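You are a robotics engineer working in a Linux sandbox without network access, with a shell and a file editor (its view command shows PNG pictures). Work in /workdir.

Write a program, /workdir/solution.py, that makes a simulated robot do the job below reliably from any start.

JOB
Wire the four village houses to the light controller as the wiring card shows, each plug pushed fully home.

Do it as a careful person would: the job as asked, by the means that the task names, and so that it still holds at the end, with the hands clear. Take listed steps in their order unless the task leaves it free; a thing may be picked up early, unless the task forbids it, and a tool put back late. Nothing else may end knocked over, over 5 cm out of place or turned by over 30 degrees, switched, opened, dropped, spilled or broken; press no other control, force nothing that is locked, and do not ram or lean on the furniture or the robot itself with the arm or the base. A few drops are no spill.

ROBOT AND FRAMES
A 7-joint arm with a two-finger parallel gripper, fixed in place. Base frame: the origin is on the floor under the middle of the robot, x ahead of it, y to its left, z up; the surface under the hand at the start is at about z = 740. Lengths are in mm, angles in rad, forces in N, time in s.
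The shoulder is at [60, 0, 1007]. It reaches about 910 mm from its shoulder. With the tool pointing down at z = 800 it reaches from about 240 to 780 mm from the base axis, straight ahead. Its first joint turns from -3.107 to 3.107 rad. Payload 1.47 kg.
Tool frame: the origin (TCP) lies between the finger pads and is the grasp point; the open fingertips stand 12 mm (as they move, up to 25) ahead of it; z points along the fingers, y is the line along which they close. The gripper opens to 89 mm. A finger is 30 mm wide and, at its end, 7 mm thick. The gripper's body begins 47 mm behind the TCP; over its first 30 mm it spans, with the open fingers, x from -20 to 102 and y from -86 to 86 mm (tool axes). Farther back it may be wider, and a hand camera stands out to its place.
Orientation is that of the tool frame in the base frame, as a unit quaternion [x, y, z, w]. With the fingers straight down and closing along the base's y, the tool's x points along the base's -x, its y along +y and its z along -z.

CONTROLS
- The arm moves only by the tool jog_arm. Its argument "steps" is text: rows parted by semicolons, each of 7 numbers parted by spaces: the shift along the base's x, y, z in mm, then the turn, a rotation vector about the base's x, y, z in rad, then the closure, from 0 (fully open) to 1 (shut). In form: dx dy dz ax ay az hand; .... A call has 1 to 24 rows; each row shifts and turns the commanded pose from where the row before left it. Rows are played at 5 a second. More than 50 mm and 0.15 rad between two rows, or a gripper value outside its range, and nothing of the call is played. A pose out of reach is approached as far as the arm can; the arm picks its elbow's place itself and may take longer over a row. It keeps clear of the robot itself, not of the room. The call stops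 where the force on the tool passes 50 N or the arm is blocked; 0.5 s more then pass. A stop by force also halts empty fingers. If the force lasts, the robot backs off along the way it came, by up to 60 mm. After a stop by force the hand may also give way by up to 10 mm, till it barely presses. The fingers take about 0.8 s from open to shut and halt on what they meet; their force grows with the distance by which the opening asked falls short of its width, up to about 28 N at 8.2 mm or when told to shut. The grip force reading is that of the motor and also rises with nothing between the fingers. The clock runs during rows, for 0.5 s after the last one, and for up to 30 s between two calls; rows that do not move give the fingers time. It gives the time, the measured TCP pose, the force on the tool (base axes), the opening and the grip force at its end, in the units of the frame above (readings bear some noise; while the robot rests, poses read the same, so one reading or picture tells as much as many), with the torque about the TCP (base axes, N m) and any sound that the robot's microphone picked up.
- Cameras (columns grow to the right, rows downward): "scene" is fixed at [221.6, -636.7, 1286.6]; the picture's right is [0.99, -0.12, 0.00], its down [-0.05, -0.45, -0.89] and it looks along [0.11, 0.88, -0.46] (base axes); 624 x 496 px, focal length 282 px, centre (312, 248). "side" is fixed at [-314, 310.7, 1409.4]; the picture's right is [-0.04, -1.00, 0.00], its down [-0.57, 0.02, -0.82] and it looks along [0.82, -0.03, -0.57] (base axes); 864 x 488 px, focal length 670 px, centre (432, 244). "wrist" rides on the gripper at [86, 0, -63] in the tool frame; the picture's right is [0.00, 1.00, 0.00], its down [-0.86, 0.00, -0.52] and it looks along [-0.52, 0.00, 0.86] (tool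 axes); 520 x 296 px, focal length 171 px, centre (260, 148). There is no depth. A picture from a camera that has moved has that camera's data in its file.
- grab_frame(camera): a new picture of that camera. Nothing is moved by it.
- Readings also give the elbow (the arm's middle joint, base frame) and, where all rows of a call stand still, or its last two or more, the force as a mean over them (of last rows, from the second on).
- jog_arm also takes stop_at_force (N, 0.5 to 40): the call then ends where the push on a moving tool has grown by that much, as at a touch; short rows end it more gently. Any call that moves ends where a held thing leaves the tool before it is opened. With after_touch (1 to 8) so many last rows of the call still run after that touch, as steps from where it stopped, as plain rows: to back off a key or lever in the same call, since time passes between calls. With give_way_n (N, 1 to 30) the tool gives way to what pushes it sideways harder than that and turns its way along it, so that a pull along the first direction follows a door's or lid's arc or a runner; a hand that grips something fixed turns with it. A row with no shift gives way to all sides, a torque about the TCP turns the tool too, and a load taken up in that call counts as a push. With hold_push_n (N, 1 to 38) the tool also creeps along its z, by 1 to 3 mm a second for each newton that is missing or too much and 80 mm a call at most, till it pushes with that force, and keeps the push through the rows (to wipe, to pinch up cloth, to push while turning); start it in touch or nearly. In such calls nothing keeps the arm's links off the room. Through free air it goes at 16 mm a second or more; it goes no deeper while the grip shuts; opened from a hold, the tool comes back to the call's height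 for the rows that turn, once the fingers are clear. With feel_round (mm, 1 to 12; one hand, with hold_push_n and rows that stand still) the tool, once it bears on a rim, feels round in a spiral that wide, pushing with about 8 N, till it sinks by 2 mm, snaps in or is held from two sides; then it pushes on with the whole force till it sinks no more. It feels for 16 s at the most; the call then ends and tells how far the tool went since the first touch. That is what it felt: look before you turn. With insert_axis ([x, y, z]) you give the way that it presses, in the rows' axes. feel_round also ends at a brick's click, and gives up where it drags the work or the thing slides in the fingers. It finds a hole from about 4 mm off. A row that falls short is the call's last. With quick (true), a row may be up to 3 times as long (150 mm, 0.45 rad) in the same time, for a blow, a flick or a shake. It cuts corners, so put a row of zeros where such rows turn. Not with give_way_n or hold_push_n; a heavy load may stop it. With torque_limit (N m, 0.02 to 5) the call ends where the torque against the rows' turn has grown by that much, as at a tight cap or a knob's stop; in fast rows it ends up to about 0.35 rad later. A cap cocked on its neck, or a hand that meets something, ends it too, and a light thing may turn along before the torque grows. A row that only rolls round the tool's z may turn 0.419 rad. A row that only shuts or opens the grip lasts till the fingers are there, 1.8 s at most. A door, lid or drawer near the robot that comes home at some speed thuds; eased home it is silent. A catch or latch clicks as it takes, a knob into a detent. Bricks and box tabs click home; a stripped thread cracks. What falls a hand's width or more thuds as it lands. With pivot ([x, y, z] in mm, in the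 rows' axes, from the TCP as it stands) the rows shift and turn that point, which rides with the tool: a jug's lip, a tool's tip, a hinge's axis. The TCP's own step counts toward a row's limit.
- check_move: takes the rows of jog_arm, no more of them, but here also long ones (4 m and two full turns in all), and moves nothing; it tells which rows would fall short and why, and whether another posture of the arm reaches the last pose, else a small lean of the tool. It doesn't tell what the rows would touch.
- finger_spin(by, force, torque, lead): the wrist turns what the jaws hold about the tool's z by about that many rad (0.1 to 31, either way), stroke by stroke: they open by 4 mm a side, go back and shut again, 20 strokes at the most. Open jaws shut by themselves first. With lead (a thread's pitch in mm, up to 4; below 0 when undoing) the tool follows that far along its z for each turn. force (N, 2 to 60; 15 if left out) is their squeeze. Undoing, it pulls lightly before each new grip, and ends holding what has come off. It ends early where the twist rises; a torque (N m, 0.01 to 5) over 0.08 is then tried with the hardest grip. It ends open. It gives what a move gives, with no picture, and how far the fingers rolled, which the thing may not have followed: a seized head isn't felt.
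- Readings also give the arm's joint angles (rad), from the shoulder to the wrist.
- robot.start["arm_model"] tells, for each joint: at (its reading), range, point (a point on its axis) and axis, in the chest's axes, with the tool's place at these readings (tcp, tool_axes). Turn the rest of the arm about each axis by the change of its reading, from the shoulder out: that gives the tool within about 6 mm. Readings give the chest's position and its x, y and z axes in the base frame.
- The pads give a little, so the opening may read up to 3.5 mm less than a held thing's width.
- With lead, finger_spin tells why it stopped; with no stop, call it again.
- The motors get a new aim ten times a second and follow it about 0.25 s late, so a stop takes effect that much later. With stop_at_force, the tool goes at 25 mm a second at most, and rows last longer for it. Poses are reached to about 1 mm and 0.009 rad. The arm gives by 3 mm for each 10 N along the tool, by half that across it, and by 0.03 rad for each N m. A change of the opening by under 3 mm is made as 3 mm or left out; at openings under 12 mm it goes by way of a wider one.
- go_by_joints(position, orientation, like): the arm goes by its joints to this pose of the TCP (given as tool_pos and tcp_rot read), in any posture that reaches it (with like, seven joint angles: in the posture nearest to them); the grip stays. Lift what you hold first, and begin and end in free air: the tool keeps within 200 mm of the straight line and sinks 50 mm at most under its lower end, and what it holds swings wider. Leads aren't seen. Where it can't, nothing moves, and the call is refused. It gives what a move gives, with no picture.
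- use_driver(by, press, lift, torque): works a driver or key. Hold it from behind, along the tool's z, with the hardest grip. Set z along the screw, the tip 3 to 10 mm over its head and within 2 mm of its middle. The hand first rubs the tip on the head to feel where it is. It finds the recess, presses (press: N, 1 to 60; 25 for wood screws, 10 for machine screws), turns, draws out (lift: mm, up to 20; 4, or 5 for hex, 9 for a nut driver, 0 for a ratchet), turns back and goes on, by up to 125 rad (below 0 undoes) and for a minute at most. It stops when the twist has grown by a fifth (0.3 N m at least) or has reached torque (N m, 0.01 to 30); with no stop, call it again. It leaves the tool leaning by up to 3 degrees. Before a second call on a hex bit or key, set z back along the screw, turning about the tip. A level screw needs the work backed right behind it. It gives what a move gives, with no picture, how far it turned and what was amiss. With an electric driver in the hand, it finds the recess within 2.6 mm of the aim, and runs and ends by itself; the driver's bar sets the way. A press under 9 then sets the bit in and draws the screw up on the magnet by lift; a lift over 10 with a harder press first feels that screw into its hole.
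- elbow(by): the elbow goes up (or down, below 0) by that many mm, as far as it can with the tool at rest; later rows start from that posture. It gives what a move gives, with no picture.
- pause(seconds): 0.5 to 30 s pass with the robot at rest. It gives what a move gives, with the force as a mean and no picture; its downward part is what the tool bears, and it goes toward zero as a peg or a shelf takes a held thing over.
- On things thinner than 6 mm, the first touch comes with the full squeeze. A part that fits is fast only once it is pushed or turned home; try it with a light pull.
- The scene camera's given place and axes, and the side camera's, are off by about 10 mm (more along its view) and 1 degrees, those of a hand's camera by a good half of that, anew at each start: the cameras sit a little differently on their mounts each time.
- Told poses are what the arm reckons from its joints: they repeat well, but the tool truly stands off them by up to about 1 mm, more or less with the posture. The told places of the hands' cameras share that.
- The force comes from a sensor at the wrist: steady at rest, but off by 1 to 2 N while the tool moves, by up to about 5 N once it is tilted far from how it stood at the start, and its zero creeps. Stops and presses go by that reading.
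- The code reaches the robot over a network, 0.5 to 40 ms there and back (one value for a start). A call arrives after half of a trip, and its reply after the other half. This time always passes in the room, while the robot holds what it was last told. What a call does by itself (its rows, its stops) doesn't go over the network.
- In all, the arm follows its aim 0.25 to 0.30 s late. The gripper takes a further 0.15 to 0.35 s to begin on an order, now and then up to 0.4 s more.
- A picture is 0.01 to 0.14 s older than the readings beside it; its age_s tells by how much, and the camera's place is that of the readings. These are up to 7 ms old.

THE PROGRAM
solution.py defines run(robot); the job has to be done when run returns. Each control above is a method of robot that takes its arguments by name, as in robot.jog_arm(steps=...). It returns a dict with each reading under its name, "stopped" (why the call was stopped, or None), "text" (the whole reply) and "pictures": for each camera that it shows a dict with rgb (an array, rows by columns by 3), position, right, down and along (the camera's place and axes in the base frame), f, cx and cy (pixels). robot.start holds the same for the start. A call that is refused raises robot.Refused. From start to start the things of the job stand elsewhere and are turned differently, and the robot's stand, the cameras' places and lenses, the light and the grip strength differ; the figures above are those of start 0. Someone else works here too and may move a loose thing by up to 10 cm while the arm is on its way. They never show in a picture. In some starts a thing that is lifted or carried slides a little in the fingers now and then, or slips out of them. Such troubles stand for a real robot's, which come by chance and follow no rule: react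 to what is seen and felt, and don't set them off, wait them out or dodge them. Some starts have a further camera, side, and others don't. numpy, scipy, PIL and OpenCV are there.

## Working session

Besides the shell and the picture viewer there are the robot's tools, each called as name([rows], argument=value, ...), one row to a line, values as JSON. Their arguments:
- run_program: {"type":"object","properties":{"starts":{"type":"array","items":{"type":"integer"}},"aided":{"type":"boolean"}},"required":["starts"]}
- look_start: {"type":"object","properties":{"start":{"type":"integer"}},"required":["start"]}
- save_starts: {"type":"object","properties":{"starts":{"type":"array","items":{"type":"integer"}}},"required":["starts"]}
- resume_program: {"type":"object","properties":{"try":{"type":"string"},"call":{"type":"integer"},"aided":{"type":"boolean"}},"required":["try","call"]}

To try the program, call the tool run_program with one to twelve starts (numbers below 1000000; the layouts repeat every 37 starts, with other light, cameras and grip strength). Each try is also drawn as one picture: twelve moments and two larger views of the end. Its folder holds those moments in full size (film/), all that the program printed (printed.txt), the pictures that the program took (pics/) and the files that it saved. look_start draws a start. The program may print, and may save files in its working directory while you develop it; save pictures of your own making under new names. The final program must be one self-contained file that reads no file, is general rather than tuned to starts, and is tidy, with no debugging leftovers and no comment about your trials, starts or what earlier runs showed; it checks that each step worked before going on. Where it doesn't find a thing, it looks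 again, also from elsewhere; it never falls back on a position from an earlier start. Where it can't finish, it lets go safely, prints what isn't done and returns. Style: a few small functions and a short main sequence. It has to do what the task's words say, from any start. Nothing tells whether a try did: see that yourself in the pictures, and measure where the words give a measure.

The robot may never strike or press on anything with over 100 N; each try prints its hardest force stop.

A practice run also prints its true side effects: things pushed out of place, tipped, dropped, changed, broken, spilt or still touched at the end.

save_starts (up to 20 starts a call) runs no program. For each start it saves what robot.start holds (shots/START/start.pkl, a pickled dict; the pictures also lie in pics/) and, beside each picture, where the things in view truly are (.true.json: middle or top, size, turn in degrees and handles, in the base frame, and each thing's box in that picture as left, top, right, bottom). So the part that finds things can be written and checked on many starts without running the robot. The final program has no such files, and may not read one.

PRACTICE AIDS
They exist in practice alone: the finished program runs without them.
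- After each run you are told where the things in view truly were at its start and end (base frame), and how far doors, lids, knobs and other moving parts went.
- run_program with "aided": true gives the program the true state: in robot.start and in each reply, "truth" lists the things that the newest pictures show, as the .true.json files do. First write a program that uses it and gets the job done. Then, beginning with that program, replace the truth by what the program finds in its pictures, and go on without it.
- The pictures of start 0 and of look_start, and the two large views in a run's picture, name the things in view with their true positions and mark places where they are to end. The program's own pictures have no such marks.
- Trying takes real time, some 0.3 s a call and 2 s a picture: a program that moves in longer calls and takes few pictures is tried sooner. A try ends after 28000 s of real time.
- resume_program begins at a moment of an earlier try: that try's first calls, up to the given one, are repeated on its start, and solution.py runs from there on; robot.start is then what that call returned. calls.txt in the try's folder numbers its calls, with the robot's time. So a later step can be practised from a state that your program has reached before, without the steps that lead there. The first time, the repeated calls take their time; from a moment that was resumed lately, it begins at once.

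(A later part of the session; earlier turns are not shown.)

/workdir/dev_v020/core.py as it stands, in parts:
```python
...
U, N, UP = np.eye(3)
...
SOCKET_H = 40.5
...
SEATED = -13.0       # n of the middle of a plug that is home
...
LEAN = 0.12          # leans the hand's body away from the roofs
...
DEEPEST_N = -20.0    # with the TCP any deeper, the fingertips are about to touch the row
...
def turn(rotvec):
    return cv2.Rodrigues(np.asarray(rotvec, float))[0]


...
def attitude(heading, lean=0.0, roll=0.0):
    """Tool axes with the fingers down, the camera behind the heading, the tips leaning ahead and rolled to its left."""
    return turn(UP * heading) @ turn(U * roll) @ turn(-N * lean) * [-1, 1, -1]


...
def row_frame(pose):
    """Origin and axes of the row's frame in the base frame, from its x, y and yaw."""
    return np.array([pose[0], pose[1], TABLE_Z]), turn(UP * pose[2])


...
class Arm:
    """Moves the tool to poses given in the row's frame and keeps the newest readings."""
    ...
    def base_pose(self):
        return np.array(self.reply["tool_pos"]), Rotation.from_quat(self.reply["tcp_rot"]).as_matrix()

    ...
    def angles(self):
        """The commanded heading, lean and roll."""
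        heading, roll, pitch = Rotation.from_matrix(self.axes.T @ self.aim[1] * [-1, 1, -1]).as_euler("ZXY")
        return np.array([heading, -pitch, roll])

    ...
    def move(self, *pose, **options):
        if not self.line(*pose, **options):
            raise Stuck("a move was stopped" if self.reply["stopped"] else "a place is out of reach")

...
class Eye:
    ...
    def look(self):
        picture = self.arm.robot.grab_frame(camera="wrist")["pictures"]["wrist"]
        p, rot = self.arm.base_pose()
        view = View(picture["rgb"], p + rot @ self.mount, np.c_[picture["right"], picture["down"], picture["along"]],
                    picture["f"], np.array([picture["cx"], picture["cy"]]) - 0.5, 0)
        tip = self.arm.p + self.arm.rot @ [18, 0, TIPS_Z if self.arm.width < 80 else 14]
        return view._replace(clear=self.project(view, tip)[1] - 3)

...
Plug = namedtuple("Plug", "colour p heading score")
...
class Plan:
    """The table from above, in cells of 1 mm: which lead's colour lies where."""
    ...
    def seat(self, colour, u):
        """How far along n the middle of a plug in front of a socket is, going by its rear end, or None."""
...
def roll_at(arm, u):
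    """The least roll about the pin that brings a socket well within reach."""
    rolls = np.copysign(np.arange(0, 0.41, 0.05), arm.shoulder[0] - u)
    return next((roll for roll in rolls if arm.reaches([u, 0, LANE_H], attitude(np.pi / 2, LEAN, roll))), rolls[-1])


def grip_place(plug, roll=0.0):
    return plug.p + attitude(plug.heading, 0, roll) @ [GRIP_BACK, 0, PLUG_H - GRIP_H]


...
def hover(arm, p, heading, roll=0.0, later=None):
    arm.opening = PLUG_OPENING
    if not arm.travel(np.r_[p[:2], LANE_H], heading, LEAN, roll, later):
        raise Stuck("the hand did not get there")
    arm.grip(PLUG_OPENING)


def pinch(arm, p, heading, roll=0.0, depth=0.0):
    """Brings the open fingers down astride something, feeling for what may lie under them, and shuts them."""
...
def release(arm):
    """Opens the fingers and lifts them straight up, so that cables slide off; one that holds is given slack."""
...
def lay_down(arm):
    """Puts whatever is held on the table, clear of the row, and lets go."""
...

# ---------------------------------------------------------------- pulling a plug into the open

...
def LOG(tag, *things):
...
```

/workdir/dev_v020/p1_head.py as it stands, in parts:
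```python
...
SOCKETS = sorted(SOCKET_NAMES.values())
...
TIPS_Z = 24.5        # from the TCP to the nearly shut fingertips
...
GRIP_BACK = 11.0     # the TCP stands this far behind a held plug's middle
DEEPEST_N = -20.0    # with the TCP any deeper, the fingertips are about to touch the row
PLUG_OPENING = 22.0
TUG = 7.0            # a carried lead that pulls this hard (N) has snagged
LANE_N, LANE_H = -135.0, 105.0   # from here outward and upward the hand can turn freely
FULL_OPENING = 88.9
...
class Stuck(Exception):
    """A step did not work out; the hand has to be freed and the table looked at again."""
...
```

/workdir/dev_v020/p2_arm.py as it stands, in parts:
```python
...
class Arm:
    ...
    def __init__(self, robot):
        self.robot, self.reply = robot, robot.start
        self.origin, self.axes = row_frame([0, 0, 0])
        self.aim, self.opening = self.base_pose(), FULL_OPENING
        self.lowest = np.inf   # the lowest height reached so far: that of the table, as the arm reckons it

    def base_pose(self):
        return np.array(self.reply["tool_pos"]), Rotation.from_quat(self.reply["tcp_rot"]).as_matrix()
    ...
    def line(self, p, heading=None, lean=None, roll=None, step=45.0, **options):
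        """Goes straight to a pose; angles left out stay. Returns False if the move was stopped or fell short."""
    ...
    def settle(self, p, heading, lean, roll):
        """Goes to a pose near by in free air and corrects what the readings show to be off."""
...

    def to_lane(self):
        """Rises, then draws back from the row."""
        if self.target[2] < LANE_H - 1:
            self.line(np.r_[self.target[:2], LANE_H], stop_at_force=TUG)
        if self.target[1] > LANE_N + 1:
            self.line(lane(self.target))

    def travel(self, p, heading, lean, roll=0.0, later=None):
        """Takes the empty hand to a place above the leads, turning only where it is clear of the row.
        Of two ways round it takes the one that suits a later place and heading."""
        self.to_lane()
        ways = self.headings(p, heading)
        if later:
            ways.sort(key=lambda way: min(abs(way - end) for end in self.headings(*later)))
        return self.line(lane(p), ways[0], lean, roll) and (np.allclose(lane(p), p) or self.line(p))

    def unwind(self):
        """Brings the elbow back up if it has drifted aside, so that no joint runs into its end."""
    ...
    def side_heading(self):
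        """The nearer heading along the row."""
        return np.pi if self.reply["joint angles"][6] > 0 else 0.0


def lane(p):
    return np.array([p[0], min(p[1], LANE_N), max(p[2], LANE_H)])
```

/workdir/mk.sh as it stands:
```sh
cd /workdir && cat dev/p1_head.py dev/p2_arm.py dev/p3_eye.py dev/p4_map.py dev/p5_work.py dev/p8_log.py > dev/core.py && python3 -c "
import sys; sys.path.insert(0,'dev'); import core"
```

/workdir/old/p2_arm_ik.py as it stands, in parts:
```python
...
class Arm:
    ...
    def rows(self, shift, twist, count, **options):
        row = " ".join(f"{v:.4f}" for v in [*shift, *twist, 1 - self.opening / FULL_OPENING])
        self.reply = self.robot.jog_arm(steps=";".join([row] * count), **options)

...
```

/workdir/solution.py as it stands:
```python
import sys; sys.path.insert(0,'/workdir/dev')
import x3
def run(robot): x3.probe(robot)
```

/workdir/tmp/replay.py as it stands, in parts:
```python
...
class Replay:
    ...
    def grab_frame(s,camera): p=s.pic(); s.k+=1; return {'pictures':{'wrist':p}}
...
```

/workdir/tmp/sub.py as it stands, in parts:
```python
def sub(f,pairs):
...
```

```bash
cd /workdir && cut -c1-170 runs/023_start108/log.txt; ls runs/023_start108/pics | head -4
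```

```text
start tcp [-69.  -41.   61.4] F [-0.1  0.1 -0.3] w 14.0 | plug [-69.  -31.7  44. ] 20.0 78 [771.0, 796.0]  
  3x[0.  2.7 0. ] tcp [-69.  -33.4  60.5] F [ 0.   0.  -0.2] w 14.0 | plug [-69.  -24.6  43. ] 20.0 78 [770.0, 795.0]  
  1x[0. 3. 0.] tcp [-68.9 -30.7  61.1] F [-0.1 -1.1  0.6] w 14.0 | plug [-69.  -21.8  43. ] 20.0 78 [771.0, 796.0]  
  1x[-0.   3.   0.3] tcp [-68.9 -30.5  61.3] F [-0.  -8.5  3.8] w 14.0 | plug [-69.  -21.8  43. ] 20.0 77 [771.0, 796.0]  
  1x[0.  3.  1.2] tcp [-68.9 -30.3  61.5] F [  0.1 -15.2   5.5] w 14.0 | plug [-69.  -21.8  43. ] 21.0 77 [771.0, 796.0]  
  1x[0.  3.  1.5] tcp [-69.5 -28.6  62.6] F [ -0.4 -17.7   5.5] w 14.0 | plug [-69.7 -19.6  45. ] 19.0 77 [772.0, 797.0]  
  1x[-0.1  3.   1.5] tcp [-69.5 -28.3  62.9] F [ -0.1 -24.6   6.4] w 14.0 | plug [-69.7 -19.6  45. ] 20.0 77 [772.0, 797.0]  
  1x[-0.   3.   1.5] tcp [-69.5 -28.2  63.1] F [ -0.3 -29.1   7.3] w 14.0 | plug [-69.7 -19.6  45. ] 21.0 77 [772.0, 798.0]  
  1x[-0.1  3.   1.5] tcp [-69.4 -26.4  62.1] F [  0.1 -29.5   3.7] w 13.6 | plug [-69.7 -19.6  44. ] 8.0 78 [772.0, 797.0]  
  1x[0.  3.  1.2] tcp [-69.5 -25.5  61.8] F [  0.5 -33.2   3.6] w 13.6 | plug [-69.7 -19.6  44. ] 6.0 78 [772.0, 797.0]  
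  1x[0.2 3.  1.2] tcp [-69.3 -22.3  61.6] F [ -0.1 -32.    1.7] w 13.6 | plug [-69.7 -19.6  44. ] -6.0 78 [771.0, 797.0]  
  1x[-0.   3.   0.6] tcp [-69.6 -19.6  61.3] F [ -0.1 -32.8   1.1] w 13.2 | plug [-69.7 -19.6  44. ] -15.0 79 [771.0, 797.0]  
  3x[-0. -5.  0.] tcp [-69.2 -20.3  60.7] F [ -0.3   3.5 -17.7] w 13.2 | plug [-69.7 -19.6  43. ] -19.0 81 [771.0, 795.0]  
OUTCOME stiff
  4x[-0.  -5.8  0. ] tcp [-68.9 -41.4  71.9] F [0.  0.1 0.1] w 12.8 | plug [-69.7 -38.   54. ] -9.0 72 [778.0, 809.0]  
LAY
  3x[ -0.  -31.3   0. ] tcp [ -68.6 -135.7   71.6] F [-0.2  0.5 -0.2] w 12.8 | plug [ -69.  -132.1   53. ] -6.0 70 [777.0, 810.0]  
  11x[ 0.   0.  -3.7] tcp [ -68.5 -135.4   30.8] F [-0.3  0.1  0.3] w 12.8 | plug [ -69.  -132.1   13. ] -6.0 70 [736.0, 769.0]  
  3x[0. 0. 0.] tcp [ -68.6 -135.5   30.8] F [-0.6  0.   0.3] w 22.0 | plug [ -71.8 -136.3   11. ] 126.0 70 [734.0, 768.0]  
  4x[ 0.   0.  34.8] tcp [ -68.9 -135.3  170.4] F [-0.1  0.3 -0.1] w 22.0 | plug [-112.8 -149.    14. ] 95.0 55 [733.0, 775.0]  
PRESS
  2x[ -0.   -0.  -32.5] tcp [ -68.4 -135.6  105.2] F [-0.1 -0.1  0.2] w 22.0 | plug [-112.8 -149.    14. ] 95.0 55 [733.0, 775.0]  
  3x[ 0.  36.3  0. ] tcp [-68.9 -26.4 104.9] F [-0.1  0.   0.2] w 22.0 | plug [-112.8 -149.    14. ] 95.0 55 [733.0, 775.0]  
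  3x[0. 0. 0.] tcp [-68.9 -26.6 105.2] F [-0.1 -0.1  0.3] w 22.0 | plug [-112.8 -149.    14. ] 95.0 55 [733.0, 775.0]  
  1x[  0.    0.  -29.9] tcp [-69.9 -26.1  75. ] F [-0.1 -0.1  0. ] w 22.0 | plug [-112.8 -149.    14. ] 95.0 55 [733.0, 775.0]  
  1x[0.9 0.1 0.1] tcp [-68.2 -26.3  75.9] F [-0.1 -0.2  0.2] w 22.0 | plug [-112.8 -149.    14. ] 95.0 55 [733.0, 775.0]  
  1x[-0.8  0.3 -0.8] tcp [-69.6 -26.1  74.3] F [0.1 0.1 0.3] w 22.0 | plug [-112.8 -149.    14. ] 95.0 55 [733.0, 775.0]  
  1x[0.6 0.1 0.8] tcp [-68.3 -26.6  74.3] F [-0.1 -0.1  0.2] w 22.0 | plug [-112.8 -149.    14. ] 95.0 55 [733.0, 775.0]  
  6x[-0.  -0.  -2.3] tcp [-68.4 -26.4  61. ] F [-0.1  0.   0.2] w 22.0 | plug [-112.8 -149.    14. ] 95.0 55 [733.0, 775.0]  
  3x[0. 0. 0.] tcp [-68.4 -26.4  61. ] F [-0.1 -0.1  0.2] w 0.0 | plug [-112.8 -149.    14. ] 95.0 55 [733.0, 775.0]  
  1x[0. 2. 0.] tcp [-68.4 -24.5  60.9] F [-0.1  0.1  0.1] w 0.0 | plug [-112.8 -149.    14. ] 95.0 55 [733.0, 775.0]  
  1x[0. 2. 0.] tcp [-68.2 -22.   60.7] F [-0.1 -0.1  0.2] w 0.0 | plug [-112.8 -149.    14. ] 95.0 55 [733.0, 775.0]  
  1x[0. 2. 0.] tcp [-68.5 -20.8  61. ] F [-0.1 -0.1  0. ] w 0.0 | plug [-112.8 -149.    14. ] 95.0 55 [733.0, 775.0]  
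  1x[0. 2. 0.] tcp [-68.4 -18.9  61. ] F [-0.3  0.   0.1] w 0.0 | plug [-112.8 -149.    14. ] 95.0 55 [733.0, 775.0]  
  1x[0. 2. 0.] tcp [-68.2 -18.4  61.2] F [-0.5 -5.2  2.5] w 0.0 | plug [-112.8 -149.    14. ] 95.0 55 [733.0, 775.0]  
  1x[0. 2. 0.] tcp [-68.3 -18.4  61.3] F [-0.5 -8.1  3.4] w 0.0 | plug [-112.8 -149.    14. ] 95.0 55 [733.0, 775.0]  
  1x[0. 2. 0.] tcp [-68.4 -18.2  61.4] F [ -0.6 -13.8   5. ] w 0.0 | plug [-112.8 -149.    14. ] 95.0 55 [733.0, 775.0]  
  1x[0. 2. 0.] tcp [-68.5 -17.7  61.2] F [ -1.  -19.8   7.7] w 0.0 | plug [-112.8 -149.    14. ] 95.0 55 [733.0, 775.0]  
  1x[0. 2. 0.] tcp [-68.5 -17.6  61.2] F [ -0.5 -24.4   9.7] w 0.0 | plug [-112.8 -149.    14. ] 95.0 55 [733.0, 775.0]  
  2x[ 0.  -5.5  0. ] tcp [-68.1 -19.2  61.3] F [-0.3  0.1  0.2] w 0.0 | plug [-112.8 -149.    14. ] 95.0 55 [733.0, 775.0]  
  3x[0. 0. 0.] tcp [-69.1 -19.4  61.2] F [-0.1 -0.1  0.2] w 22.0 | plug [-112.8 -149.    14. ] 95.0 55 [733.0, 775.0]  
  3x[ 0.1  0.  36.6] tcp [-68.1 -19.3 171.4] F [-0.3  0.   0.1] w 22.0 | plug [-112.8 -149.    14. ] 95.0 55 [733.0, 775.0]  
141_wrist.json
141_wrist.png
143_wrist.json
143_wrist.png
```

```bash
cd /workdir && cat > tmp/inh.py <<'E'
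import glob,re,pickle,numpy as np
R=[]
for f in sorted(glob.glob('/workdir/runs/0[12][789012]_start*/log.txt')):
    d=f[:-8]
    if int(f.split('/')[3][:3])<17: continue
    cur=None
    for l in open(f):
        if l.startswith('gripped'): gw=float(l.split()[1])
        if l.startswith('GO'): col,u=l.split()[1],float(l.split()[-1])
        if l.startswith('inhand'):
            cur=dict(d=d,pic=l.split()[1],w=float(l.split()[2]),gw=gw,col=col,u=u,out='',peak=0,snap=False); R.append(cur)
        if l.startswith('  push') and cur:
            v=[float(x) for x in re.findall(r'-?\d+\.\d*',l)]
            cur['snap']|='SNAP' in l
            if not cur['snap']: cur['peak']=max(cur['peak'],-v[2])
        if l.startswith('outcome'): cur['out']+=l.split()[1][0]
for r in R: r['rel']=r['peak']/np.median([q['peak'] for q in R if q['d']==r['d']])
pickle.dump(R,open('tmp/inh.pkl','wb'))
print(len(R),np.unique(np.round([r['w'] for r in R],1),return_counts=True))
print('median peak per try',np.round(sorted({np.median([q['peak'] for q in R if q['d']==r['d']]) for r in R})))
for r in R:
    if r['out']!='h' or r['peak']>25 or r['w']>13.3: print(r['d'][14:],r['pic'],r['col'],r['u'],r['gw'],r['w'],r['out'],r['peak'],'%.1f'%r['rel'])
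import cv2
bad=[r for r in R if r['out']!='h' or r['peak']>25]; good=[r for r in R if r['out']=='h' and r['rel']<1.1][::25][:10]
def crop(f,t):
    im=cv2.resize(cv2.imread(f)[150:270,225:295],None,fx=2.2,fy=2.2,interpolation=cv2.INTER_CUBIC); cv2.putText(im,t,(2,12),0,0.42,(0,255,255)); return im
ims=[crop('runs/023_start108/pics/141_wrist.png','108 tilt12')]+[crop(r['d']+'/'+r['pic']+'.png','%s %.0f'%(r['out'],r['peak'])) for r in bad][:19]
ims+=[ims[0]*0]*(20-len(ims))+[crop(r['d']+'/'+r['pic']+'.png','good') for r in good]
cv2.imwrite('tmp/a.png',np.vstack([np.hstack(ims[i:i+10]) for i in (0,10,20)]))
E
python3 tmp/inh.py
```

```text
407 (array([12.7, 12.8, 12.9, 13. , 13.1, 13.2, 13.3, 13.4, 13.5, 13.6, 13.7,
       13.9, 14. , 14.1]), array([37, 99, 58, 17, 31, 73, 54,  1,  1,  6, 10,  2, 11,  7]))
median peak per try [ 8.  9. 10. 11. 12. 12. 13. 13. 13. 13. 13. 13. 13. 13. 13. 14. 14. 14.
 14. 14. 14. 15. 15. 15. 15. 16. 16. 16. 16. 16. 16. 16. 16. 17. 17. 17.
 17. 18. 18. 20.]
017_start74 023_inhand red -69.0 13.7 14.0 h 11.9 0.9
017_start75 045_inhand blue 278.0 13.3 13.3 bbbbbb 21.9 1.5
017_start75 049_inhand blue 278.0 13.6 13.6 h 14.8 1.0
017_start80 026_inhand white -278.0 14.1 14.1 h 11.1 0.8
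017_start85 015_inhand blue 278.0 14.0 14.0 h 8.9 0.7
017_start85 038_inhand white -278.0 14.0 13.7 bbh 21.8 1.8
017_start87 008_inhand red -69.0 14.0 14.0 h 20.6 2.7
017_start87 015_inhand blue 278.0 12.8 12.8  1.1 0.1
017_start87 019_inhand blue 278.0 13.2 13.2  5.5 0.7
017_start87 024_inhand blue 278.0 13.2 13.2  7.7 1.0
017_start87 043_inhand blue 278.0 13.6 13.6  5.3 0.7
017_start87 052_inhand blue 278.0 13.2 12.8  9.1 1.2
017_start87 058_inhand blue 278.0 14.0 14.0  7.1 0.9
017_start87 062_inhand blue 278.0 14.0 13.6  6.4 0.8
017_start87 067_inhand blue 278.0 12.8 12.8  1.8 0.2
017_start87 071_inhand blue 278.0 13.2 12.8  11.0 1.4
017_start87 076_inhand blue 278.0 12.8 12.8  5.7 0.7
017_start87 080_inhand blue 278.0 13.2 12.8  6.9 0.9
017_start87 085_inhand blue 278.0 13.2 12.8  3.5 0.5
017_start87 089_inhand blue 278.0 13.2 12.8  5.2 0.7
017_start87 094_inhand blue 278.0 13.2 12.8  7.5 1.0
017_start87 098_inhand blue 278.0 13.2 12.8  15.4 2.0
017_start87 103_inhand blue 278.0 12.8 12.8  6.9 0.9
017_start87 107_inhand blue 278.0 12.8 12.8  7.9 1.0
017_start87 112_inhand blue 278.0 12.8 12.8  5.9 0.8
017_start87 116_inhand blue 278.0 12.8 12.8  28.8 3.7
017_start87 121_inhand blue 278.0 12.8 12.8  12.2 1.6
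017_start97 013_inhand red -69.0 13.7 13.7 h 17.3 1.1
017_start97 026_inhand white -23.0 14.1 14.1 h 14.5 0.9
017_start97 032_inhand white -278.0 13.7 13.7 h 17.1 1.1
017_start99 021_inhand red 163.0 13.7 13.7 h 12.4 1.0
017_start99 025_inhand green 69.0 13.7 14.1 h 12.4 1.0
018_start394 008_inhand red -69.0 13.4 13.4 h 14.9 1.0
018_start458 018_inhand blue 278.0 14.0 14.0 h 18.8 1.2
018_start536 016_inhand blue 23.0 13.3 13.3 bbh 20.0 1.2
018_start536 030_inhand white -278.0 13.9 13.9 h 16.8 1.0
018_start574 066_inhand green -163.0 14.0 14.0 h 15.3 1.0
018_start694 015_inhand red 163.0 12.9 12.9 bbbbbb 19.6 1.2
018_start694 019_inhand red 163.0 14.0 14.0 h 19.2 1.2
018_start732 056_inhand red -69.0 14.0 14.0 h 18.8 1.1
018_start770 009_inhand white -278.0 14.1 14.1 h 9.8 0.7
018_start770 017_inhand blue 278.0 14.1 14.1 h 17.8 1.3
018_start87 008_inhand red -69.0 13.6 14.0 h 20.6 1.5
019_start105 008_inhand blue 278.0 13.7 13.7 h 22.8 1.4
019_start105 015_inhand red -69.0 13.9 13.7 h 23.1 1.4
019_start109 029_inhand white -278.0 12.7 12.7 bbbbbb 21.1 1.2
019_start109 058_inhand blue 278.0 13.5 13.5 h 19.7 1.2
019_start110 020_inhand blue 278.0 13.7 13.7 h 11.1 0.9
019_start417 008_inhand blue 278.0 13.6 13.6 h 14.8 1.1
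019_start75 031_inhand green 69.0 13.3 12.9 h 30.4 2.0
019_start75 036_inhand blue 278.0 13.6 13.6 h 15.5 1.0
019_start85 011_inhand blue 23.0 13.0 13.3 bbbbh 19.5 1.5
020_start106 008_inhand red -69.0 13.9 13.9 h 7.9 0.6
020_start106 040_inhand white -278.0 13.2 13.2 b 34.7 2.6
020_start106 047_inhand white -278.0 13.7 13.7 h 13.6 1.0
020_start111 008_inhand red 163.0 13.6 14.1 h 28.4 1.5
020_start111 015_inhand white -278.0 13.2 13.2 bs 35.4 1.9
020_start113 019_inhand red 163.0 13.6 13.6 h 18.8 1.6
020_start116 014_inhand blue 278.0 13.9 13.7 h 16.6 1.1
020_start123 028_inhand green 69.0 13.7 13.7 h 8.1 0.6
020_start127 029_inhand white -278.0 14.0 14.0 h 18.3 1.0
020_start131 019_inhand red -69.0 14.0 14.0 h 9.5 0.9
020_start132 022_inhand red -69.0 14.1 14.1 h 19.7 1.4
020_start134 012_inhand red -69.0 13.1 13.1 h 31.3 2.4
022_start108 020_inhand blue 23.0 13.6 13.2 h 29.1 2.1
022_start147 015_inhand blue 278.0 12.9 12.9 bbbs 33.7 1.7
```

View /workdir/tmp/a.png

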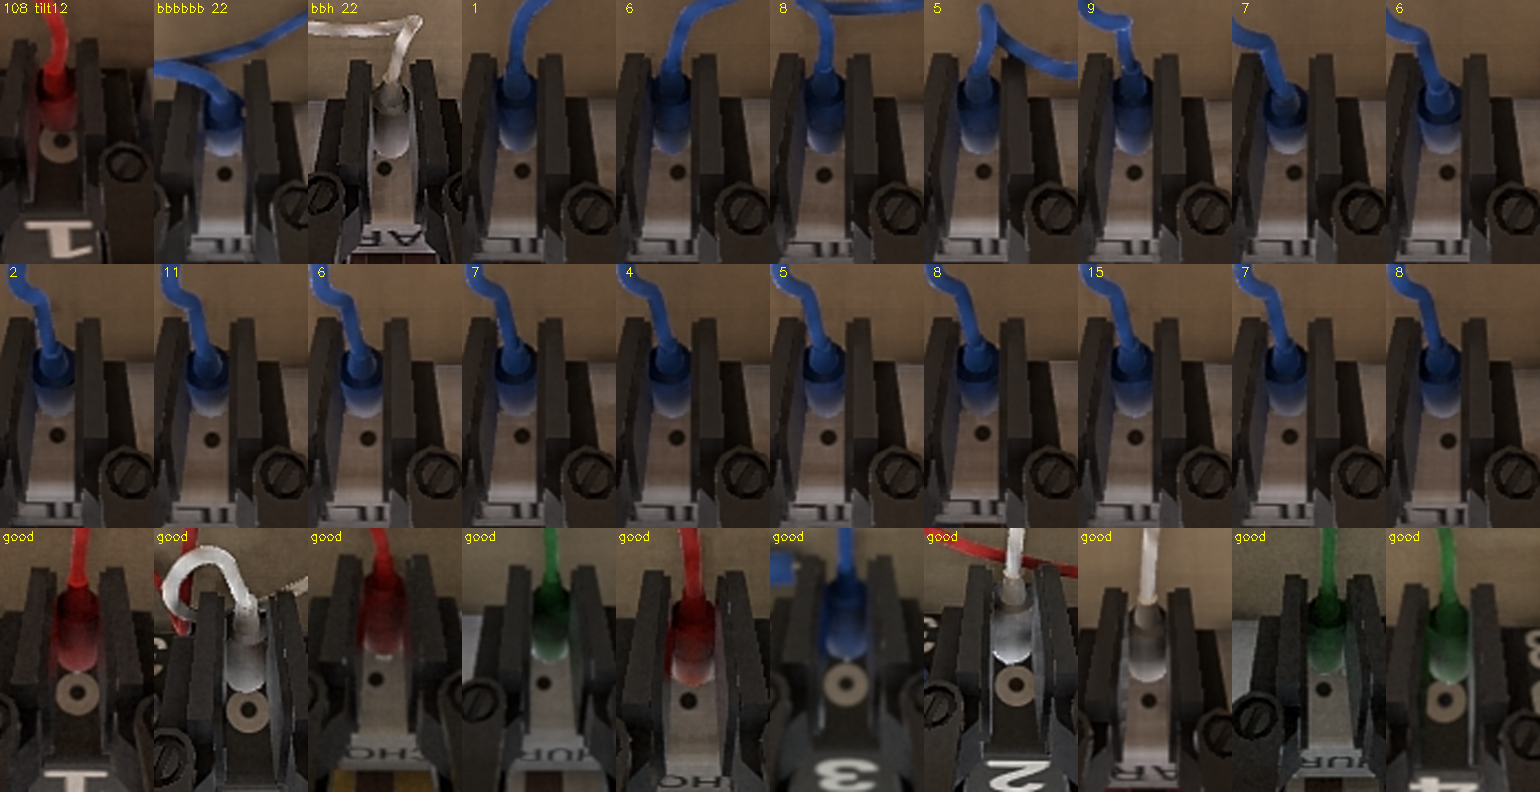

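```bash
cd /workdir && cat > dev/x4.py <<'E'
import numpy as np, core
from core import *
np.set_printoptions(precision=1,suppress=True,linewidth=200)
def push2(arm,u):
    rest, shift, snapped, depths, forces = arm.force, 8 * N, False, [], []
    lean, leans, outcome = LEAN, [LEAN+0.07,LEAN+0.14,LEAN+0.21,LEAN+0.28,LEAN], None
    while outcome is None:
        arm.move(arm.target + shift, lean=lean, step=4)
        force = arm.force - rest
        depths.append(arm.p[1]); forces.append(-force[1])
        shift = 3 * N + (0.3 * force * [1, 0, 1]).clip(-1.5, 1.5)
        gain, too_deep = depths[-1] - depths[np.argmax(np.array(forces) > 2.5)], depths[-1] > DEEPEST_N
        if snapped and (depths[-1] - depths[-2] < 0.6 and forces[-1] > 14 or forces[-1] > 26 or too_deep): outcome = "home"
        snapped = snapped or "snap" in arm.reply["text"]
        if not snapped and forces[-1] > 22 and leans:
            h,old,roll=arm.angles(); lean=leans.pop(0)
            shift += (attitude(h,lean,roll)@attitude(h,old,roll).T-np.eye(3))@(arm.p-[u,0,SOCKET_H])-3*N
        elif not snapped and (forces[-1] > 36 or too_deep): outcome = "stiff"
    arm.move(arm.p, step=6)
    return outcome
def probe(robot):
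    arm=Arm(robot); p=arm.base_pose()[0]
    yaw,u,colour=(-np.pi/4,-69,'red') if p[1]>200 else (-np.pi/2,-23,'white')
    axes=turn(UP*yaw); o=p+axes@[-u,41,0]; arm.origin,arm.axes=row_frame([o[0],o[1],yaw]); arm.opening=0
    out=open('log.txt','w')
    def show(tag):
        r=robot.grab_frame(camera='wrist'); T=r['truth']; T=T['things'] if isinstance(T,dict) else T
        P=[t for t in T if t['name']==colour+' plug']
        if not P: return
        t=min(P,key=lambda t:np.linalg.norm(np.array(t['centre'])-arm.base_pose()[0]))
        print(tag,'%.2f'%arm.angles()[1],arm.p,'F',arm.force,arm.width,'|',(np.array(t['centre'])-arm.origin)@arm.axes,t['tilt'],'SNAP'*('heard' in arm.reply['text']),arm.reply['stopped'] or '',file=out,flush=True)
    jog=arm.jog
    def logged(rows,**o):
        jog(rows,**o)
        if loud[0]: show('%dx%s'%(len(rows),np.round(rows[0][:3]@arm.axes,1)))
    loud=[True]; arm.jog=logged; core.LOG=lambda *a:None
    front=arm.p; arm.reply=dict(arm.reply,text=''); show('start')
    outcome = push2(arm,u); print('OUTCOME',outcome,file=out)
    loud[0]=False; release(arm); show('released')
    if outcome!='home': return
    p = grip_place(Plug(colour, np.array([u, SEATED, SOCKET_H]), np.pi / 2, 1), 0)
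    hover(arm,p,np.pi/2); pinch(arm,p,np.pi/2); rest=arm.force; loud[0]=True; show('PULL')
    for k in range(16):
        arm.move(arm.target-1.5*N)
        if arm.p[1]<p[1]-9: break
    print('PUSH',file=out)
    for k in range(20):
        f=arm.force-rest
        arm.move(arm.target+1.5*N+(0.3*f*[1,0,1]).clip(-1,1))
        if arm.p[1]>p[1]-3.5: break
    arm.move(arm.p); print('HALF',file=out)
    loud[0]=False; release(arm); show('released'); robot.pause(seconds=5); show('later')
E
sed -i 's/x3/x4/g' solution.py
```

```text
(no output)
```

resume_program(try="021_start108", call=115, aided=true)

```text
start 108: the program ran to its end; ended at 249 s after 76 calls; force stops 0; side effects: none; picture: runs/024_start108/film.png
truly, at the start (base frame, mm): white lead middle [310.0, 448.0, 743.0]; white plug middle [408.0, 331.0, 746.0], turned 52.0 degrees; white plug middle [437.0, 364.0, 746.0], turned 45.0 degrees; green lead middle [570.0, 64.0, 742.0]; green plug middle [453.0, 162.0, 746.0], turned 42.0 degrees; green plug middle [485.0, 192.0, 746.0], turned 42.0 degrees; red lead middle [341.0, 488.0, 743.0]; red plug middle [471.0, 410.0, 746.0], turned 66.0 degrees; red plug middle [490.0, 449.0, 746.0], turned 67.0 degrees; blue lead middle [693.0, 181.0, 742.0]; blue plug middle [589.0, 280.0, 746.0], turned 54.0 degrees; blue plug middle [615.0, 315.0, 746.0], turned 54.0 degrees
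truly, at the end (base frame, mm): white lead middle [318.0, 425.0, 742.0]; white plug middle [395.0, 297.0, 746.0], turned 42.0 degrees; white plug middle [443.0, 330.0, 747.0], turned 41.0 degrees; green lead middle [570.0, 64.0, 742.0]; green plug middle [453.0, 162.0, 746.0], turned 42.0 degrees; green plug middle [485.0, 192.0, 746.0], turned 42.0 degrees; red lead middle [499.0, 362.0, 759.0]; red plug middle [650.0, 307.0, 780.0], turned 135.0 degrees; red plug middle [483.0, 468.0, 780.0], turned -49.0 degrees; blue lead middle [694.0, 183.0, 742.0]; blue plug middle [600.0, 293.0, 746.0], turned 48.0 degrees; blue plug middle [615.0, 315.0, 746.0], turned 54.0 degrees; wiring card middle [741.0, 611.0, 917.0], turned -39.0 degrees
```

```bash
cd /workdir && cut -c1-150 runs/024_start108/log.txt
```

```text
start 0.12 [-69.  -41.   61.4] F [-0.1  0.1 -0.3] 14.0 | [-69.  -31.7  44. ] 78  
3x[0.  2.7 0. ] 0.12 [-69.  -33.4  60.5] F [ 0.   0.  -0.2] 14.0 | [-69.  -24.6  43. ] 78  
1x[0. 3. 0.] 0.12 [-68.8 -30.9  60.9] F [-0.1 -0.6  0.4] 14.0 | [-69.  -21.8  43. ] 78  
1x[0.  3.  0.2] 0.12 [-68.8 -30.6  61.2] F [-0.1 -8.3  3.5] 14.0 | [-69.  -21.8  43. ] 77  
1x[0.  3.  1.1] 0.12 [-68.8 -30.5  61.6] F [  0.1 -15.1   5.4] 14.0 | [-69.  -21.8  43. ] 76  
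1x[0.  3.  1.5] 0.12 [-69.3 -28.6  62.8] F [ -0.4 -17.2   5.4] 14.0 | [-69.7 -19.6  45. ] 77  
1x[-0.1  3.   1.5] 0.12 [-69.3 -28.4  63. ] F [ -0.  -24.2   6.2] 14.0 | [-69.7 -19.6  45. ] 77  
1x[ 0.  -1.5 -0.5] 0.12 [-69.4 -28.8  60.4] F [ -0.4 -19.8   3. ] 13.6 | [-69.7 -19.6  43. ] 81  
1x[-0.1  3.   1. ] 0.19 [-69.4 -28.3  60.3] F [ -0.6 -24.5   4. ] 13.6 | [-69.7 -19.6  43. ] 81  
1x[-0.2 -1.3 -0.7] 0.19 [-69.5 -28.6  58.5] F [  0.4 -20.8   0.8] 13.6 | [-69.7 -18.2  42. ] 85  
1x[0.1 3.  0.3] 0.26 [-69.4 -28.1  58.6] F [  0.1 -27.2   2.8] 13.6 | [-69.7 -18.2  42. ] 84  
1x[ 0.1 -1.2 -1.1] 0.26 [-69.4 -25.5  56.1] F [ -0.1 -13.6  -4.6] 13.6 | [-69.7 -14.   40. ] 89 SNAP 
1x[ 0.   3.  -1.3] 0.33 [-69.4 -25.5  56.1] F [ -0.1 -23.2   1.1] 13.6 | [-69.7 -14.   40. ] 89  
3x[-0.1 -4.2 -2.4] 0.33 [-69.1 -25.6  55.5] F [-0.1  1.2 -2.4] 13.6 | [-69.7 -14.   40. ] 91  
OUTCOME home
released 0.33 [-69.9 -25.7 170.1] F [-0.1  0.1  0. ] 22.4 | [-69.7 -14.   40. ] 91  
PULL 0.12 [-69.  -23.5  61.6] F [-1.1 -0.5  0.3] 13.6 | [-69.7 -14.   40. ] 91  
1x[-0.  -1.5  0. ] 0.12 [-69.1 -23.5  61.5] F [-1.5  4.9  0.2] 13.6 | [-69.7 -14.   40. ] 91  
1x[-0.  -1.5  0. ] 0.12 [-69.1 -23.7  61.4] F [-1.1  8.4  0.3] 13.6 | [-69.7 -14.   40. ] 91  
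1x[-0.  -1.5  0. ] 0.12 [-69.  -23.7  61.4] F [-1.2 10.8  0.2] 13.6 | [-69.7 -14.   40. ] 91  
1x[-0.  -1.5  0. ] 0.12 [-69.1 -25.7  61.9] F [-0.9 12.4  0.1] 13.6 | [-69.7 -15.4  40. ] 90  
1x[-0.  -1.5  0. ] 0.12 [-69.  -27.4  62.3] F [-0.7 12.4  0.3] 13.6 | [-69.  -17.5  40. ] 90  
1x[-0.  -1.5  0. ] 0.12 [-68.4 -33.4  61.7] F [ 0.   0.6 -0.3] 13.6 | [-68.3 -23.9  39. ] 89 SNAP 
PUSH
1x[ 0.3  1.5 -0.2] 0.12 [-69.1 -32.2  61.8] F [-1.9 -0.9  0.8] 13.2 | [-69.7 -22.5  39. ] 91  
1x[-0.3  1.5  0.1] 0.12 [-69.1 -31.5  61.8] F [-2.  -3.8  1.2] 13.2 | [-69.7 -22.5  40. ] 91  
1x[-0.3  1.5  0.3] 0.12 [-69.3 -30.5  61.7] F [-1.8 -5.9  2.1] 13.2 | [-69.7 -21.1  40. ] 91  
1x[-0.2  1.5  0.5] 0.12 [-69.4 -30.2  61.8] F [-1.6 -7.4  1.9] 13.2 | [-69.7 -21.1  40. ] 91  
1x[-0.1  1.5  0.5] 0.12 [-69.1 -29.   61.9] F [-2.2 -8.3  2.5] 13.2 | [-69.7 -19.6  40. ] 91  
1x[-0.3  1.5  0.7] 0.12 [-69.2 -28.6  62. ] F [ -1.1 -10.7   1.8] 13.2 | [-69.7 -19.6  40. ] 90  
1x[0.  1.5 0.5] 0.12 [-69.3 -27.8  62. ] F [ -1.9 -12.5   2.3] 13.2 | [-69.7 -18.2  40. ] 91  
1x[-0.3  1.5  0.6] 0.12 [-69.4 -27.4  62.1] F [ -1.3 -15.8   2.3] 13.2 | [-69.7 -18.2  40. ] 90  
1x[ 0.1 -6.9 -2.1] 0.12 [-69.4 -27.8  61.6] F [-0.8  1.6 -1.6] 13.2 | [-69.7 -18.2  40. ] 91  
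HALF
released 0.12 [-69.1 -28.4 171. ] F [0.2 0.1 0.1] 22.0 | [-69.7 -18.2  40. ] 91  
later 0.12 [-69.1 -28.4 171. ] F [0.2 0.1 0.1] 22.0 | [-69.7 -18.2  40. ] 91  
```

```bash
cd /workdir && cat tmp/fin3.py | head -30; python3 - <<'E'
import glob,re,numpy as np
A=[]
for f in sorted(glob.glob('runs/0[12][89012]_start*/log.txt')):
    if int(f.split('/')[1][:3])<18: continue
    L=[l for l in open(f) if l.startswith('seats')]
    if not L: continue
    v=[np.nan if x=='None' else int(re.search(r'-\d+',x).group()) for x in re.findall(r"'\), (None|np.int64\(-\d+\))",L[-1])]
    if np.isnan(v).sum()<3: A.append(v)
A=np.array(A,float); print(len(A)); print(np.nanmean(A,0).round(2),np.nanstd(A,0).round(2)); D=A-np.nanmedian(A,1)[:,None]; print(np.unique(D,return_counts=True))
E
```

```text
import sys,pickle,glob,numpy as np,cv2
sys.path.insert(0,'dev'); sys.path.insert(0,'tmp')
import core
from core import *
from mont import mont
ims=[]
for r in sys.argv[1:]:
    fit,views,home=pickle.load(open(f'runs/{r}/final.pkl','rb'))
    eye=Eye.__new__(Eye); eye.fit=fit
    views=[View(*v) for v in views]
    print(r,np.round(fit[:3],1),np.round(np.degrees(fit[3:6]),2),[eye.camera(v)[0] for v in views])
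    core.PLUG_H=SOCKET_H
    plan=Plan(eye,views,-330,330)
    row=[];row2=[]
    for u in SOCKETS:
        v=min(views,key=lambda v:abs(eye.camera(v)[0][0]-u))
        pts=np.array([u,0,SOCKET_H])+np.arange(-20,20,.25)[None,:,None]*U+np.arange(5,-45,-.25)[:,None,None]*N
        im=eye.sample(v,pts).clip(0,255).astype(np.uint8)[:,:,::-1].copy()
        cv2.rectangle(im,(80-26,20),(80+26,20+104),(0,255,255),1)
        row.append(im); row2.append(core._PAL[plan.read(plan.labels,pts)][::2,::2].repeat(2,1))
    ims+= [np.hstack(row),np.hstack(row2)]
cv2.imwrite('tmp/a.png',np.vstack(ims))
36
[-13.47 -14.11 -14.54 -13.64 -14.26 -14.08 -13.89 -13.6 ] [1.57 0.91 1.52 0.92 0.84 0.79 0.97 0.96]
(array([-6. , -4.5, -2.5, -2. , -1.5, -1. , -0.5,  0. ,  0.5,  1. ,  1.5,
        2. ,  2.5,  8. ,  nan]), array([  1,   1,   2,   7,   7,  33,  30, 117,  32,  41,   6,   5,   2,
         1,   3]))
```

```bash
cd /workdir && cat tmp/sub.py; grep -h "^gripped" runs/0{19,20,22}_start*/log.txt | awk '{print $NF}' | sort -n | sed -n '1p;10p;50p;150p;250p;$p'; sed -n '/^def lay_down/,/^def push/p;/^def wire/,/^def run/p' dev/p5_work.py; sed -n '/^def survey/,$p' dev/p4_map.py
```

```text
def sub(f,pairs):
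    s=open(f).read()
    for a,b in pairs:
        if isinstance(a,tuple):
            i=s.index(a[0]); j=s.index(a[1],i); s=s[:i]+b+s[j:]; continue
        assert s.count(a)==1,(f,a,s.count(a))
        s=s.replace(a,b)
    open(f,'w').write(s)
22.20
24.80
25.80
27.60
28.00
28.70
def lay_down(arm):
    """Puts whatever is held on the table, clear of the row, and lets go."""
    if arm.opening == 0 and arm.width > 1.5 and arm.p[2] > GRIP_H + 10:
        if arm.target[1] > LANE_N + 1:
            arm.line([arm.target[0], LANE_N, arm.target[2]], roll=0.0, stop_at_force=TUG)
        arm.line(np.r_[arm.target[:2], GRIP_H + 4], step=4, stop_at_force=4)
    release(arm)


# ---------------------------------------------------------------- plugging in

def take(arm, eye, plug, u, home):
    """Looks at a plug again from near by and grips it. Returns its middle in the tool's axes."""
    hover(arm, grip_place(plug), plug.heading, later=(u * U - 30 * N, np.pi / 2))
    plan = Plan(eye, [eye.look()], int(plug.p[0]) - 80, int(plug.p[0]) + 80)
    near = [other for other in plan.plugs(plug.colour, slope=0.7) if other.score > 0.55
            and np.linalg.norm(other.p - plug.p) < 12 and abs(wrap(other.heading - plug.heading)) < 0.4]
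    LOG("close", plan, near)
    if not near or not hand_fits(arm, grip_place(near[0]), near[0].heading, home):
        raise Stuck("the plug is not where it was")
    pinch(arm, grip_place(near[0]), near[0].heading)
    if not 11.5 < arm.width < 14.5:
        raise Stuck("the fingers did not close on the plug alone")
    return (near[0].p - arm.p) @ arm.rot


def carry(arm, u, attempt):
    """Takes the held plug to the lane in front of a socket; where the wrist can turn either way round,
    attempts take turns. If the lead snags, it goes back for slack."""
    arm.move(np.r_[arm.target[:2], LANE_H], stop_at_force=TUG)
    if arm.target[1] > LANE_N:
        arm.move(lane(arm.target), stop_at_force=TUG)
    start, heading, ways = arm.target, arm.heading, arm.headings(u * U - 30 * N, np.pi / 2)
    LOG("turn by", ways[attempt % len(ways)] - arm.heading)
    if not arm.line([u, LANE_N, LANE_H], ways[attempt % len(ways)], stop_at_force=TUG):
        arm.line(start, arm.headings(start, heading)[0], stop_at_force=TUG)
        raise Stuck("the plug could not be carried to its socket")
    if arm.width < 11:
        raise Stuck("the plug has slipped out of the fingers")


def push(arm):
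def wire(arm, eye, wiring, home):
    """Works on one plug at a time, with a fresh look before each, until all are seen to be home."""
    setbacks, dice, failed, trouble = dict.fromkeys(COLOURS, 0), np.random.default_rng(0), None, False
    while len(home) < len(SOCKETS) and sum(setbacks.values()) < 60:
        plan = survey(arm, eye, again=trouble)
        colour, plugs = choose(plan, wiring, home, setbacks)
        LOG("plan", plan, [p for c in COLOURS for p in plan.plugs(c) if p.score > PLUG_SCORE], arm.reply["t"])
        ready = [plug for plug in plugs if can_take(arm, plan, plug, home, 0.02 + 0.01 * setbacks[colour])
                 and (failed is None or np.linalg.norm(plug.p - failed.p) > 12)]
        failed, trouble = None, False
        try:
            if ready:
                u = socket_for(ready[0], plugs, [u for u in wiring[colour] if u not in home])
                LOG("GO", colour, ready[0].p, u)
                held = take(arm, eye, ready[0], u, home)
                carry(arm, u, setbacks[colour])
                insert(arm, eye, u, held)
                home[u] = colour
            else:
                pull_free(arm, plan, colour, plugs[-1 - setbacks[colour] % len(plugs)] if plugs else None, home, dice)
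        except Stuck as why:
            print(f"{colour} lead: {why}")
            LOG("STUCK", colour, why, arm.p, arm.force, arm.width, arm.reply["t"])
            failed, trouble = ready[0] if ready else None, True
            lay_down(arm)
        before = len(home)
        if trouble or before == len(SOCKETS):
            check_sockets(arm, eye, wiring, home)
        setbacks[colour] += trouble or not ready or len(home) < before


def run(robot):
def survey(arm, eye, again=False):
    """Maps the table from places along the row; a second look is taken from other places."""
    arm.opening = FULL_OPENING
    heading, views = arm.side_heading(), []
    places = lattice([-330, -110, 110, 330], [-200], [260]) if again else lattice([-300, -100, 100, 300], [-150], [280])
    for place in places[::-1] if arm.p[0] > 0 else places:
        arm.travel(place - attitude(heading, -0.3) @ eye.mount, heading, -0.3)
        views.append(eye.look())
        arm.unwind()
    return Plan(eye, views)
```

```bash
cd /workdir && cat > tmp/e1.py <<'E'
import sys; sys.path.insert(0,'tmp')
from sub import sub
sub('dev/p1_head.py',[
("DEEPEST_N = -20.0    # with the TCP any deeper, the fingertips are about to touch the row\n",
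 "FINGER_FRONT = np.array([-15.0, 0.0, TIPS_Z])   # the fingertips' foremost edge, in the tool's axes\n"),
])
sub('dev/p2_arm.py',[
("as the arm reckons it\n","as the arm reckons it\n        self.wary = False      # a cable may hang on a finger, so that even the empty hand has to feel its way\n"),
("            self.line(lane(self.target))\n","            self.feel(lane(self.target))\n"),
("    def to_lane(self):","    def feel(self, *pose):\n        return self.line(*pose, **({\"stop_at_force\": TUG} if self.wary else {}))\n\n    def to_lane(self):"),
("return self.line(lane(p), ways[0], lean, roll) and (np.allclose(lane(p), p) or self.line(p))",
 "return self.feel(lane(p), ways[0], lean, roll) and (np.allclose(lane(p), p) or self.feel(p))"),
])
sub('dev/p4_map.py',[
("    heading, views = arm.side_heading(), []\n","    heading, views, snags = arm.side_heading(), [], []\n"),
("        views.append(eye.look())\n        arm.unwind()\n    return Plan(eye, views)",
 "        snags.append(arm.reply[\"stopped\"])\n        views.append(eye.look())\n        arm.unwind()\n    arm.wary = any(snags)\n    LOG(\"snags\", arm.wary)\n    return Plan(eye, views)"),
])
sub('dev/p5_work.py',[
("stop_at_force=4)\n    release(arm)\n","stop_at_force=4)\n    release(arm)\n    arm.wary = True\n"),
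("insert(arm, eye, u, held)\n                home","insert(arm, u, held)\n                home"),
(("def push(arm):","# ---------------------------------------------------------------- pulling a plug"),'''def nudge(arm, rest, shift, lean=None):
    """Moves the held plug a little while giving way to the sides. Returns how hard it is pushed ahead then."""
    arm.move(arm.target + shift + (0.3 * (arm.force - rest) * [1, 0, 1]).clip(-1.5, 1.5), lean=lean, step=4)
    LOG("  push", arm.p[1], arm.force - rest, arm.angles()[1], "SNAP" * ("snap" in arm.reply["text"]))
    return (rest - arm.force)[1]


def fingers_at_row(arm):
    return (arm.p + arm.rot @ FINGER_FRONT)[1] > -2.2


def snap_in(arm, rest, u):
    """Pushes the held plug ahead till it snaps in. One that jams may lie nose-down in the fingers, so the hand
    is tipped back about the socket before it pushes harder. Returns "in", "missed" or "jammed"."""
    start, touch, leans = arm.p[1], None, [LEAN + 0.07 * steps for steps in (1, 2, 3, 4, 0)]
    force = nudge(arm, rest, 8 * N)
    while "snap" not in arm.reply["text"]:
        touch = arm.p[1] if touch is None and force > 2.5 else touch
        if force > 16 and arm.p[1] < min(touch + 1.2, start + 11.5) and len(leans) in (0, 5):
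            return "missed"
        if force > 34 or fingers_at_row(arm):
            return "jammed"
        if force > 22 and leans:
            lever, lean = arm.p - [u, 0, SOCKET_H], leans.pop(0)
            force = nudge(arm, rest, turn(arm.rot[:, 1] * (arm.angles()[1] - lean)) @ lever - lever, lean)
        else:
            force = nudge(arm, rest, 3 * N)
    return "in"


def press_home(arm, rest):
    """Pushes the held plug on till it goes no deeper, takes the load off it and lets go."""
    while not fingers_at_row(arm):
        depth = arm.p[1]
        force = nudge(arm, rest, 2.5 * N)
        if force > 25 or force > 16 and arm.p[1] < depth + 0.6:
            break
    arm.move(arm.p, step=6)
    release(arm)


def insert(arm, u, held):
    """Feels for the socket with the pin, pushes the plug home and lets go of it."""
    roll = roll_at(arm, u)
    front = np.array([u, -30, SOCKET_H]) - attitude(np.pi / 2, LEAN, roll) @ held
    arm.move(front - 25 * N + 8 * UP, roll=roll, stop_at_force=TUG)
    LOG("inhand", "-", arm.width, arm.reply["joint angles"])
    for aside, up in ((0, 0), (0, 3), (0, -3), (0, 6), (3, 1), (-3, 1)):
        arm.settle(front + aside * U + up * UP, np.pi / 2, LEAN, roll)
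        rest = arm.force
        outcome = snap_in(arm, rest, u)
        LOG("outcome", outcome, aside, up)
        if outcome == "in":
            return press_home(arm, rest)
        arm.move(arm.p, step=6)
        arm.line(np.r_[arm.target[0], front[1], arm.target[2]], step=6)
        if outcome == "jammed":
            break
    raise Stuck("the plug did not go into its socket")


def reseat(arm, colour, u, n, home, afresh):
    """Grips the plug that sits in a socket with its middle at n, and presses it home. Afresh, it is first
    drawn out, so that it is heard to snap in."""
    roll, plug = roll_at(arm, u), Plug(colour, np.array([u, n, SOCKET_H]), np.pi / 2, 1)
    hover(arm, grip_place(plug, roll), plug.heading, roll)
    rest = arm.force
    pinch(arm, grip_place(plug, roll), plug.heading, roll)
    if arm.width < 11:
        home.pop(u, None)
        raise Stuck("there is no plug in the socket")
    if not afresh:
        return press_home(arm, rest)
    home.pop(u, None)
    held = (plug.p - arm.p) @ arm.rot
    arm.move(arm.target - 20 * N, step=2)
    insert(arm, u, held)
    home[u] = colour


def seen_seats(arm, eye, wiring):
    """Looks down on all sockets. For each, with its lead's colour, the n of its plug's middle, or None."""
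    arm.opening, views = FULL_OPENING, []
    for u in sorted((-220, 0, 220), reverse=bool(arm.p[0] > 0)):
        arm.travel(np.array([u, -100, LANE_H + 15]), -np.pi / 2, -0.45)
        views.append(eye.look())
        arm.unwind()
    plan = Plan(eye, views, -330, 330, SOCKET_H)
    LOG("seatplan", plan, [])
    return {(u, colour): plan.seat(colour, u) for colour, sockets in wiring.items() for u in sockets}


def check_sockets(arm, eye, wiring, home):
    """Brings home up to date and seats any plug afresh that leaves a doubt. Once all are in, each is pressed again,
    since work on the other leads may have drawn it out a little."""
    seats = seen_seats(arm, eye, wiring)
    usual, last = np.median([SEATED] + [n for n in seats.values() if n is not None]), len(home) == len(SOCKETS)
    LOG("seats", sorted(seats.items()))
    for (u, colour), n in sorted(seats.items(), reverse=bool(arm.p[0] > 0)):
        short = 0 if n is None else np.clip(usual - n, 0, 8)
        doubt = (u in home) != (n is not None) or last and short > 2
        LOG("TEST" if doubt else "PRESS" * last, u, n)
        try:
            if doubt or last:
                reseat(arm, colour, u, SEATED - 1 - short, home, afresh=doubt)
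        except Stuck as why:
            print(f"{colour} lead: {why}")
            LOG("STUCK", colour, why, arm.p, arm.force, arm.width, arm.reply["t"])
            lay_down(arm)


'''),
])
E
python3 tmp/e1.py && sh mk.sh && python3 - <<'E'
import sys; sys.path.insert(0,'dev')
from core import *
# the pivot formula against the attitude change
for roll in (0,0.3):
    a,b=attitude(np.pi/2,LEAN,roll),attitude(np.pi/2,LEAN+0.07,roll); lever=np.array([0,-28,22.])
    print(b@a.T@lever-lever, turn(a[:,1]*(LEAN-(LEAN+0.07)))@lever-lever)
print((np.array([0,-20,61])+attitude(np.pi/2,LEAN)@FINGER_FRONT))
E
grep -n "arm.line\|arm.move" dev/p5_work.py | tail -12; cat tmp/assemble.py
```

```text
[-0.  -1.5 -2. ] [-0.  -1.5 -2. ]
[-0.6 -1.4 -1.9] [-0.6 -1.4 -1.9]
[ 0.  -2.2 38.5]
114:        arm.line(start, arm.headings(start, heading)[0], stop_at_force=TUG)
122:    arm.move(arm.target + shift + (0.3 * (arm.force - rest) * [1, 0, 1]).clip(-1.5, 1.5), lean=lean, step=4)
157:    arm.move(arm.p, step=6)
165:    arm.move(front - 25 * N + 8 * UP, roll=roll, stop_at_force=TUG)
174:        arm.move(arm.p, step=6)
175:        arm.line(np.r_[arm.target[0], front[1], arm.target[2]], step=6)
195:    arm.move(arm.target - 20 * N, step=2)
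292:    arm.move(np.r_[p[:2], 80], stop_at_force=TUG)
304:        arm.line([u, LANE_N, 240], stop_at_force=TUG)
305:        arm.line([u, -60, 285], stop_at_force=TUG)
314:    arm.move(np.r_[goal, 80], stop_at_force=TUG)
384:    arm.line(np.r_[lane(arm.target)[:2], 250])
import re,sys
src=''.join(open(f'/workdir/dev/{p}.py').read() for p in ('p1_head','p2_arm','p3_eye','p4_map','p5_work'))
out=[l for l in src.split('\n') if not re.match(r'\s*LOG\(',l) and not l.rstrip().endswith('# LOG')]
txt='\n'.join(out)
txt=re.sub(r'\n+(# -{20,})',r'\n\n\n\1',txt)
open(sys.argv[1],'w').write(txt.rstrip('\n')+'\n')
compile(txt,'x','exec')
print(len(txt.split('\n')),'lines; longest',max(map(len,txt.split('\n'))))
```

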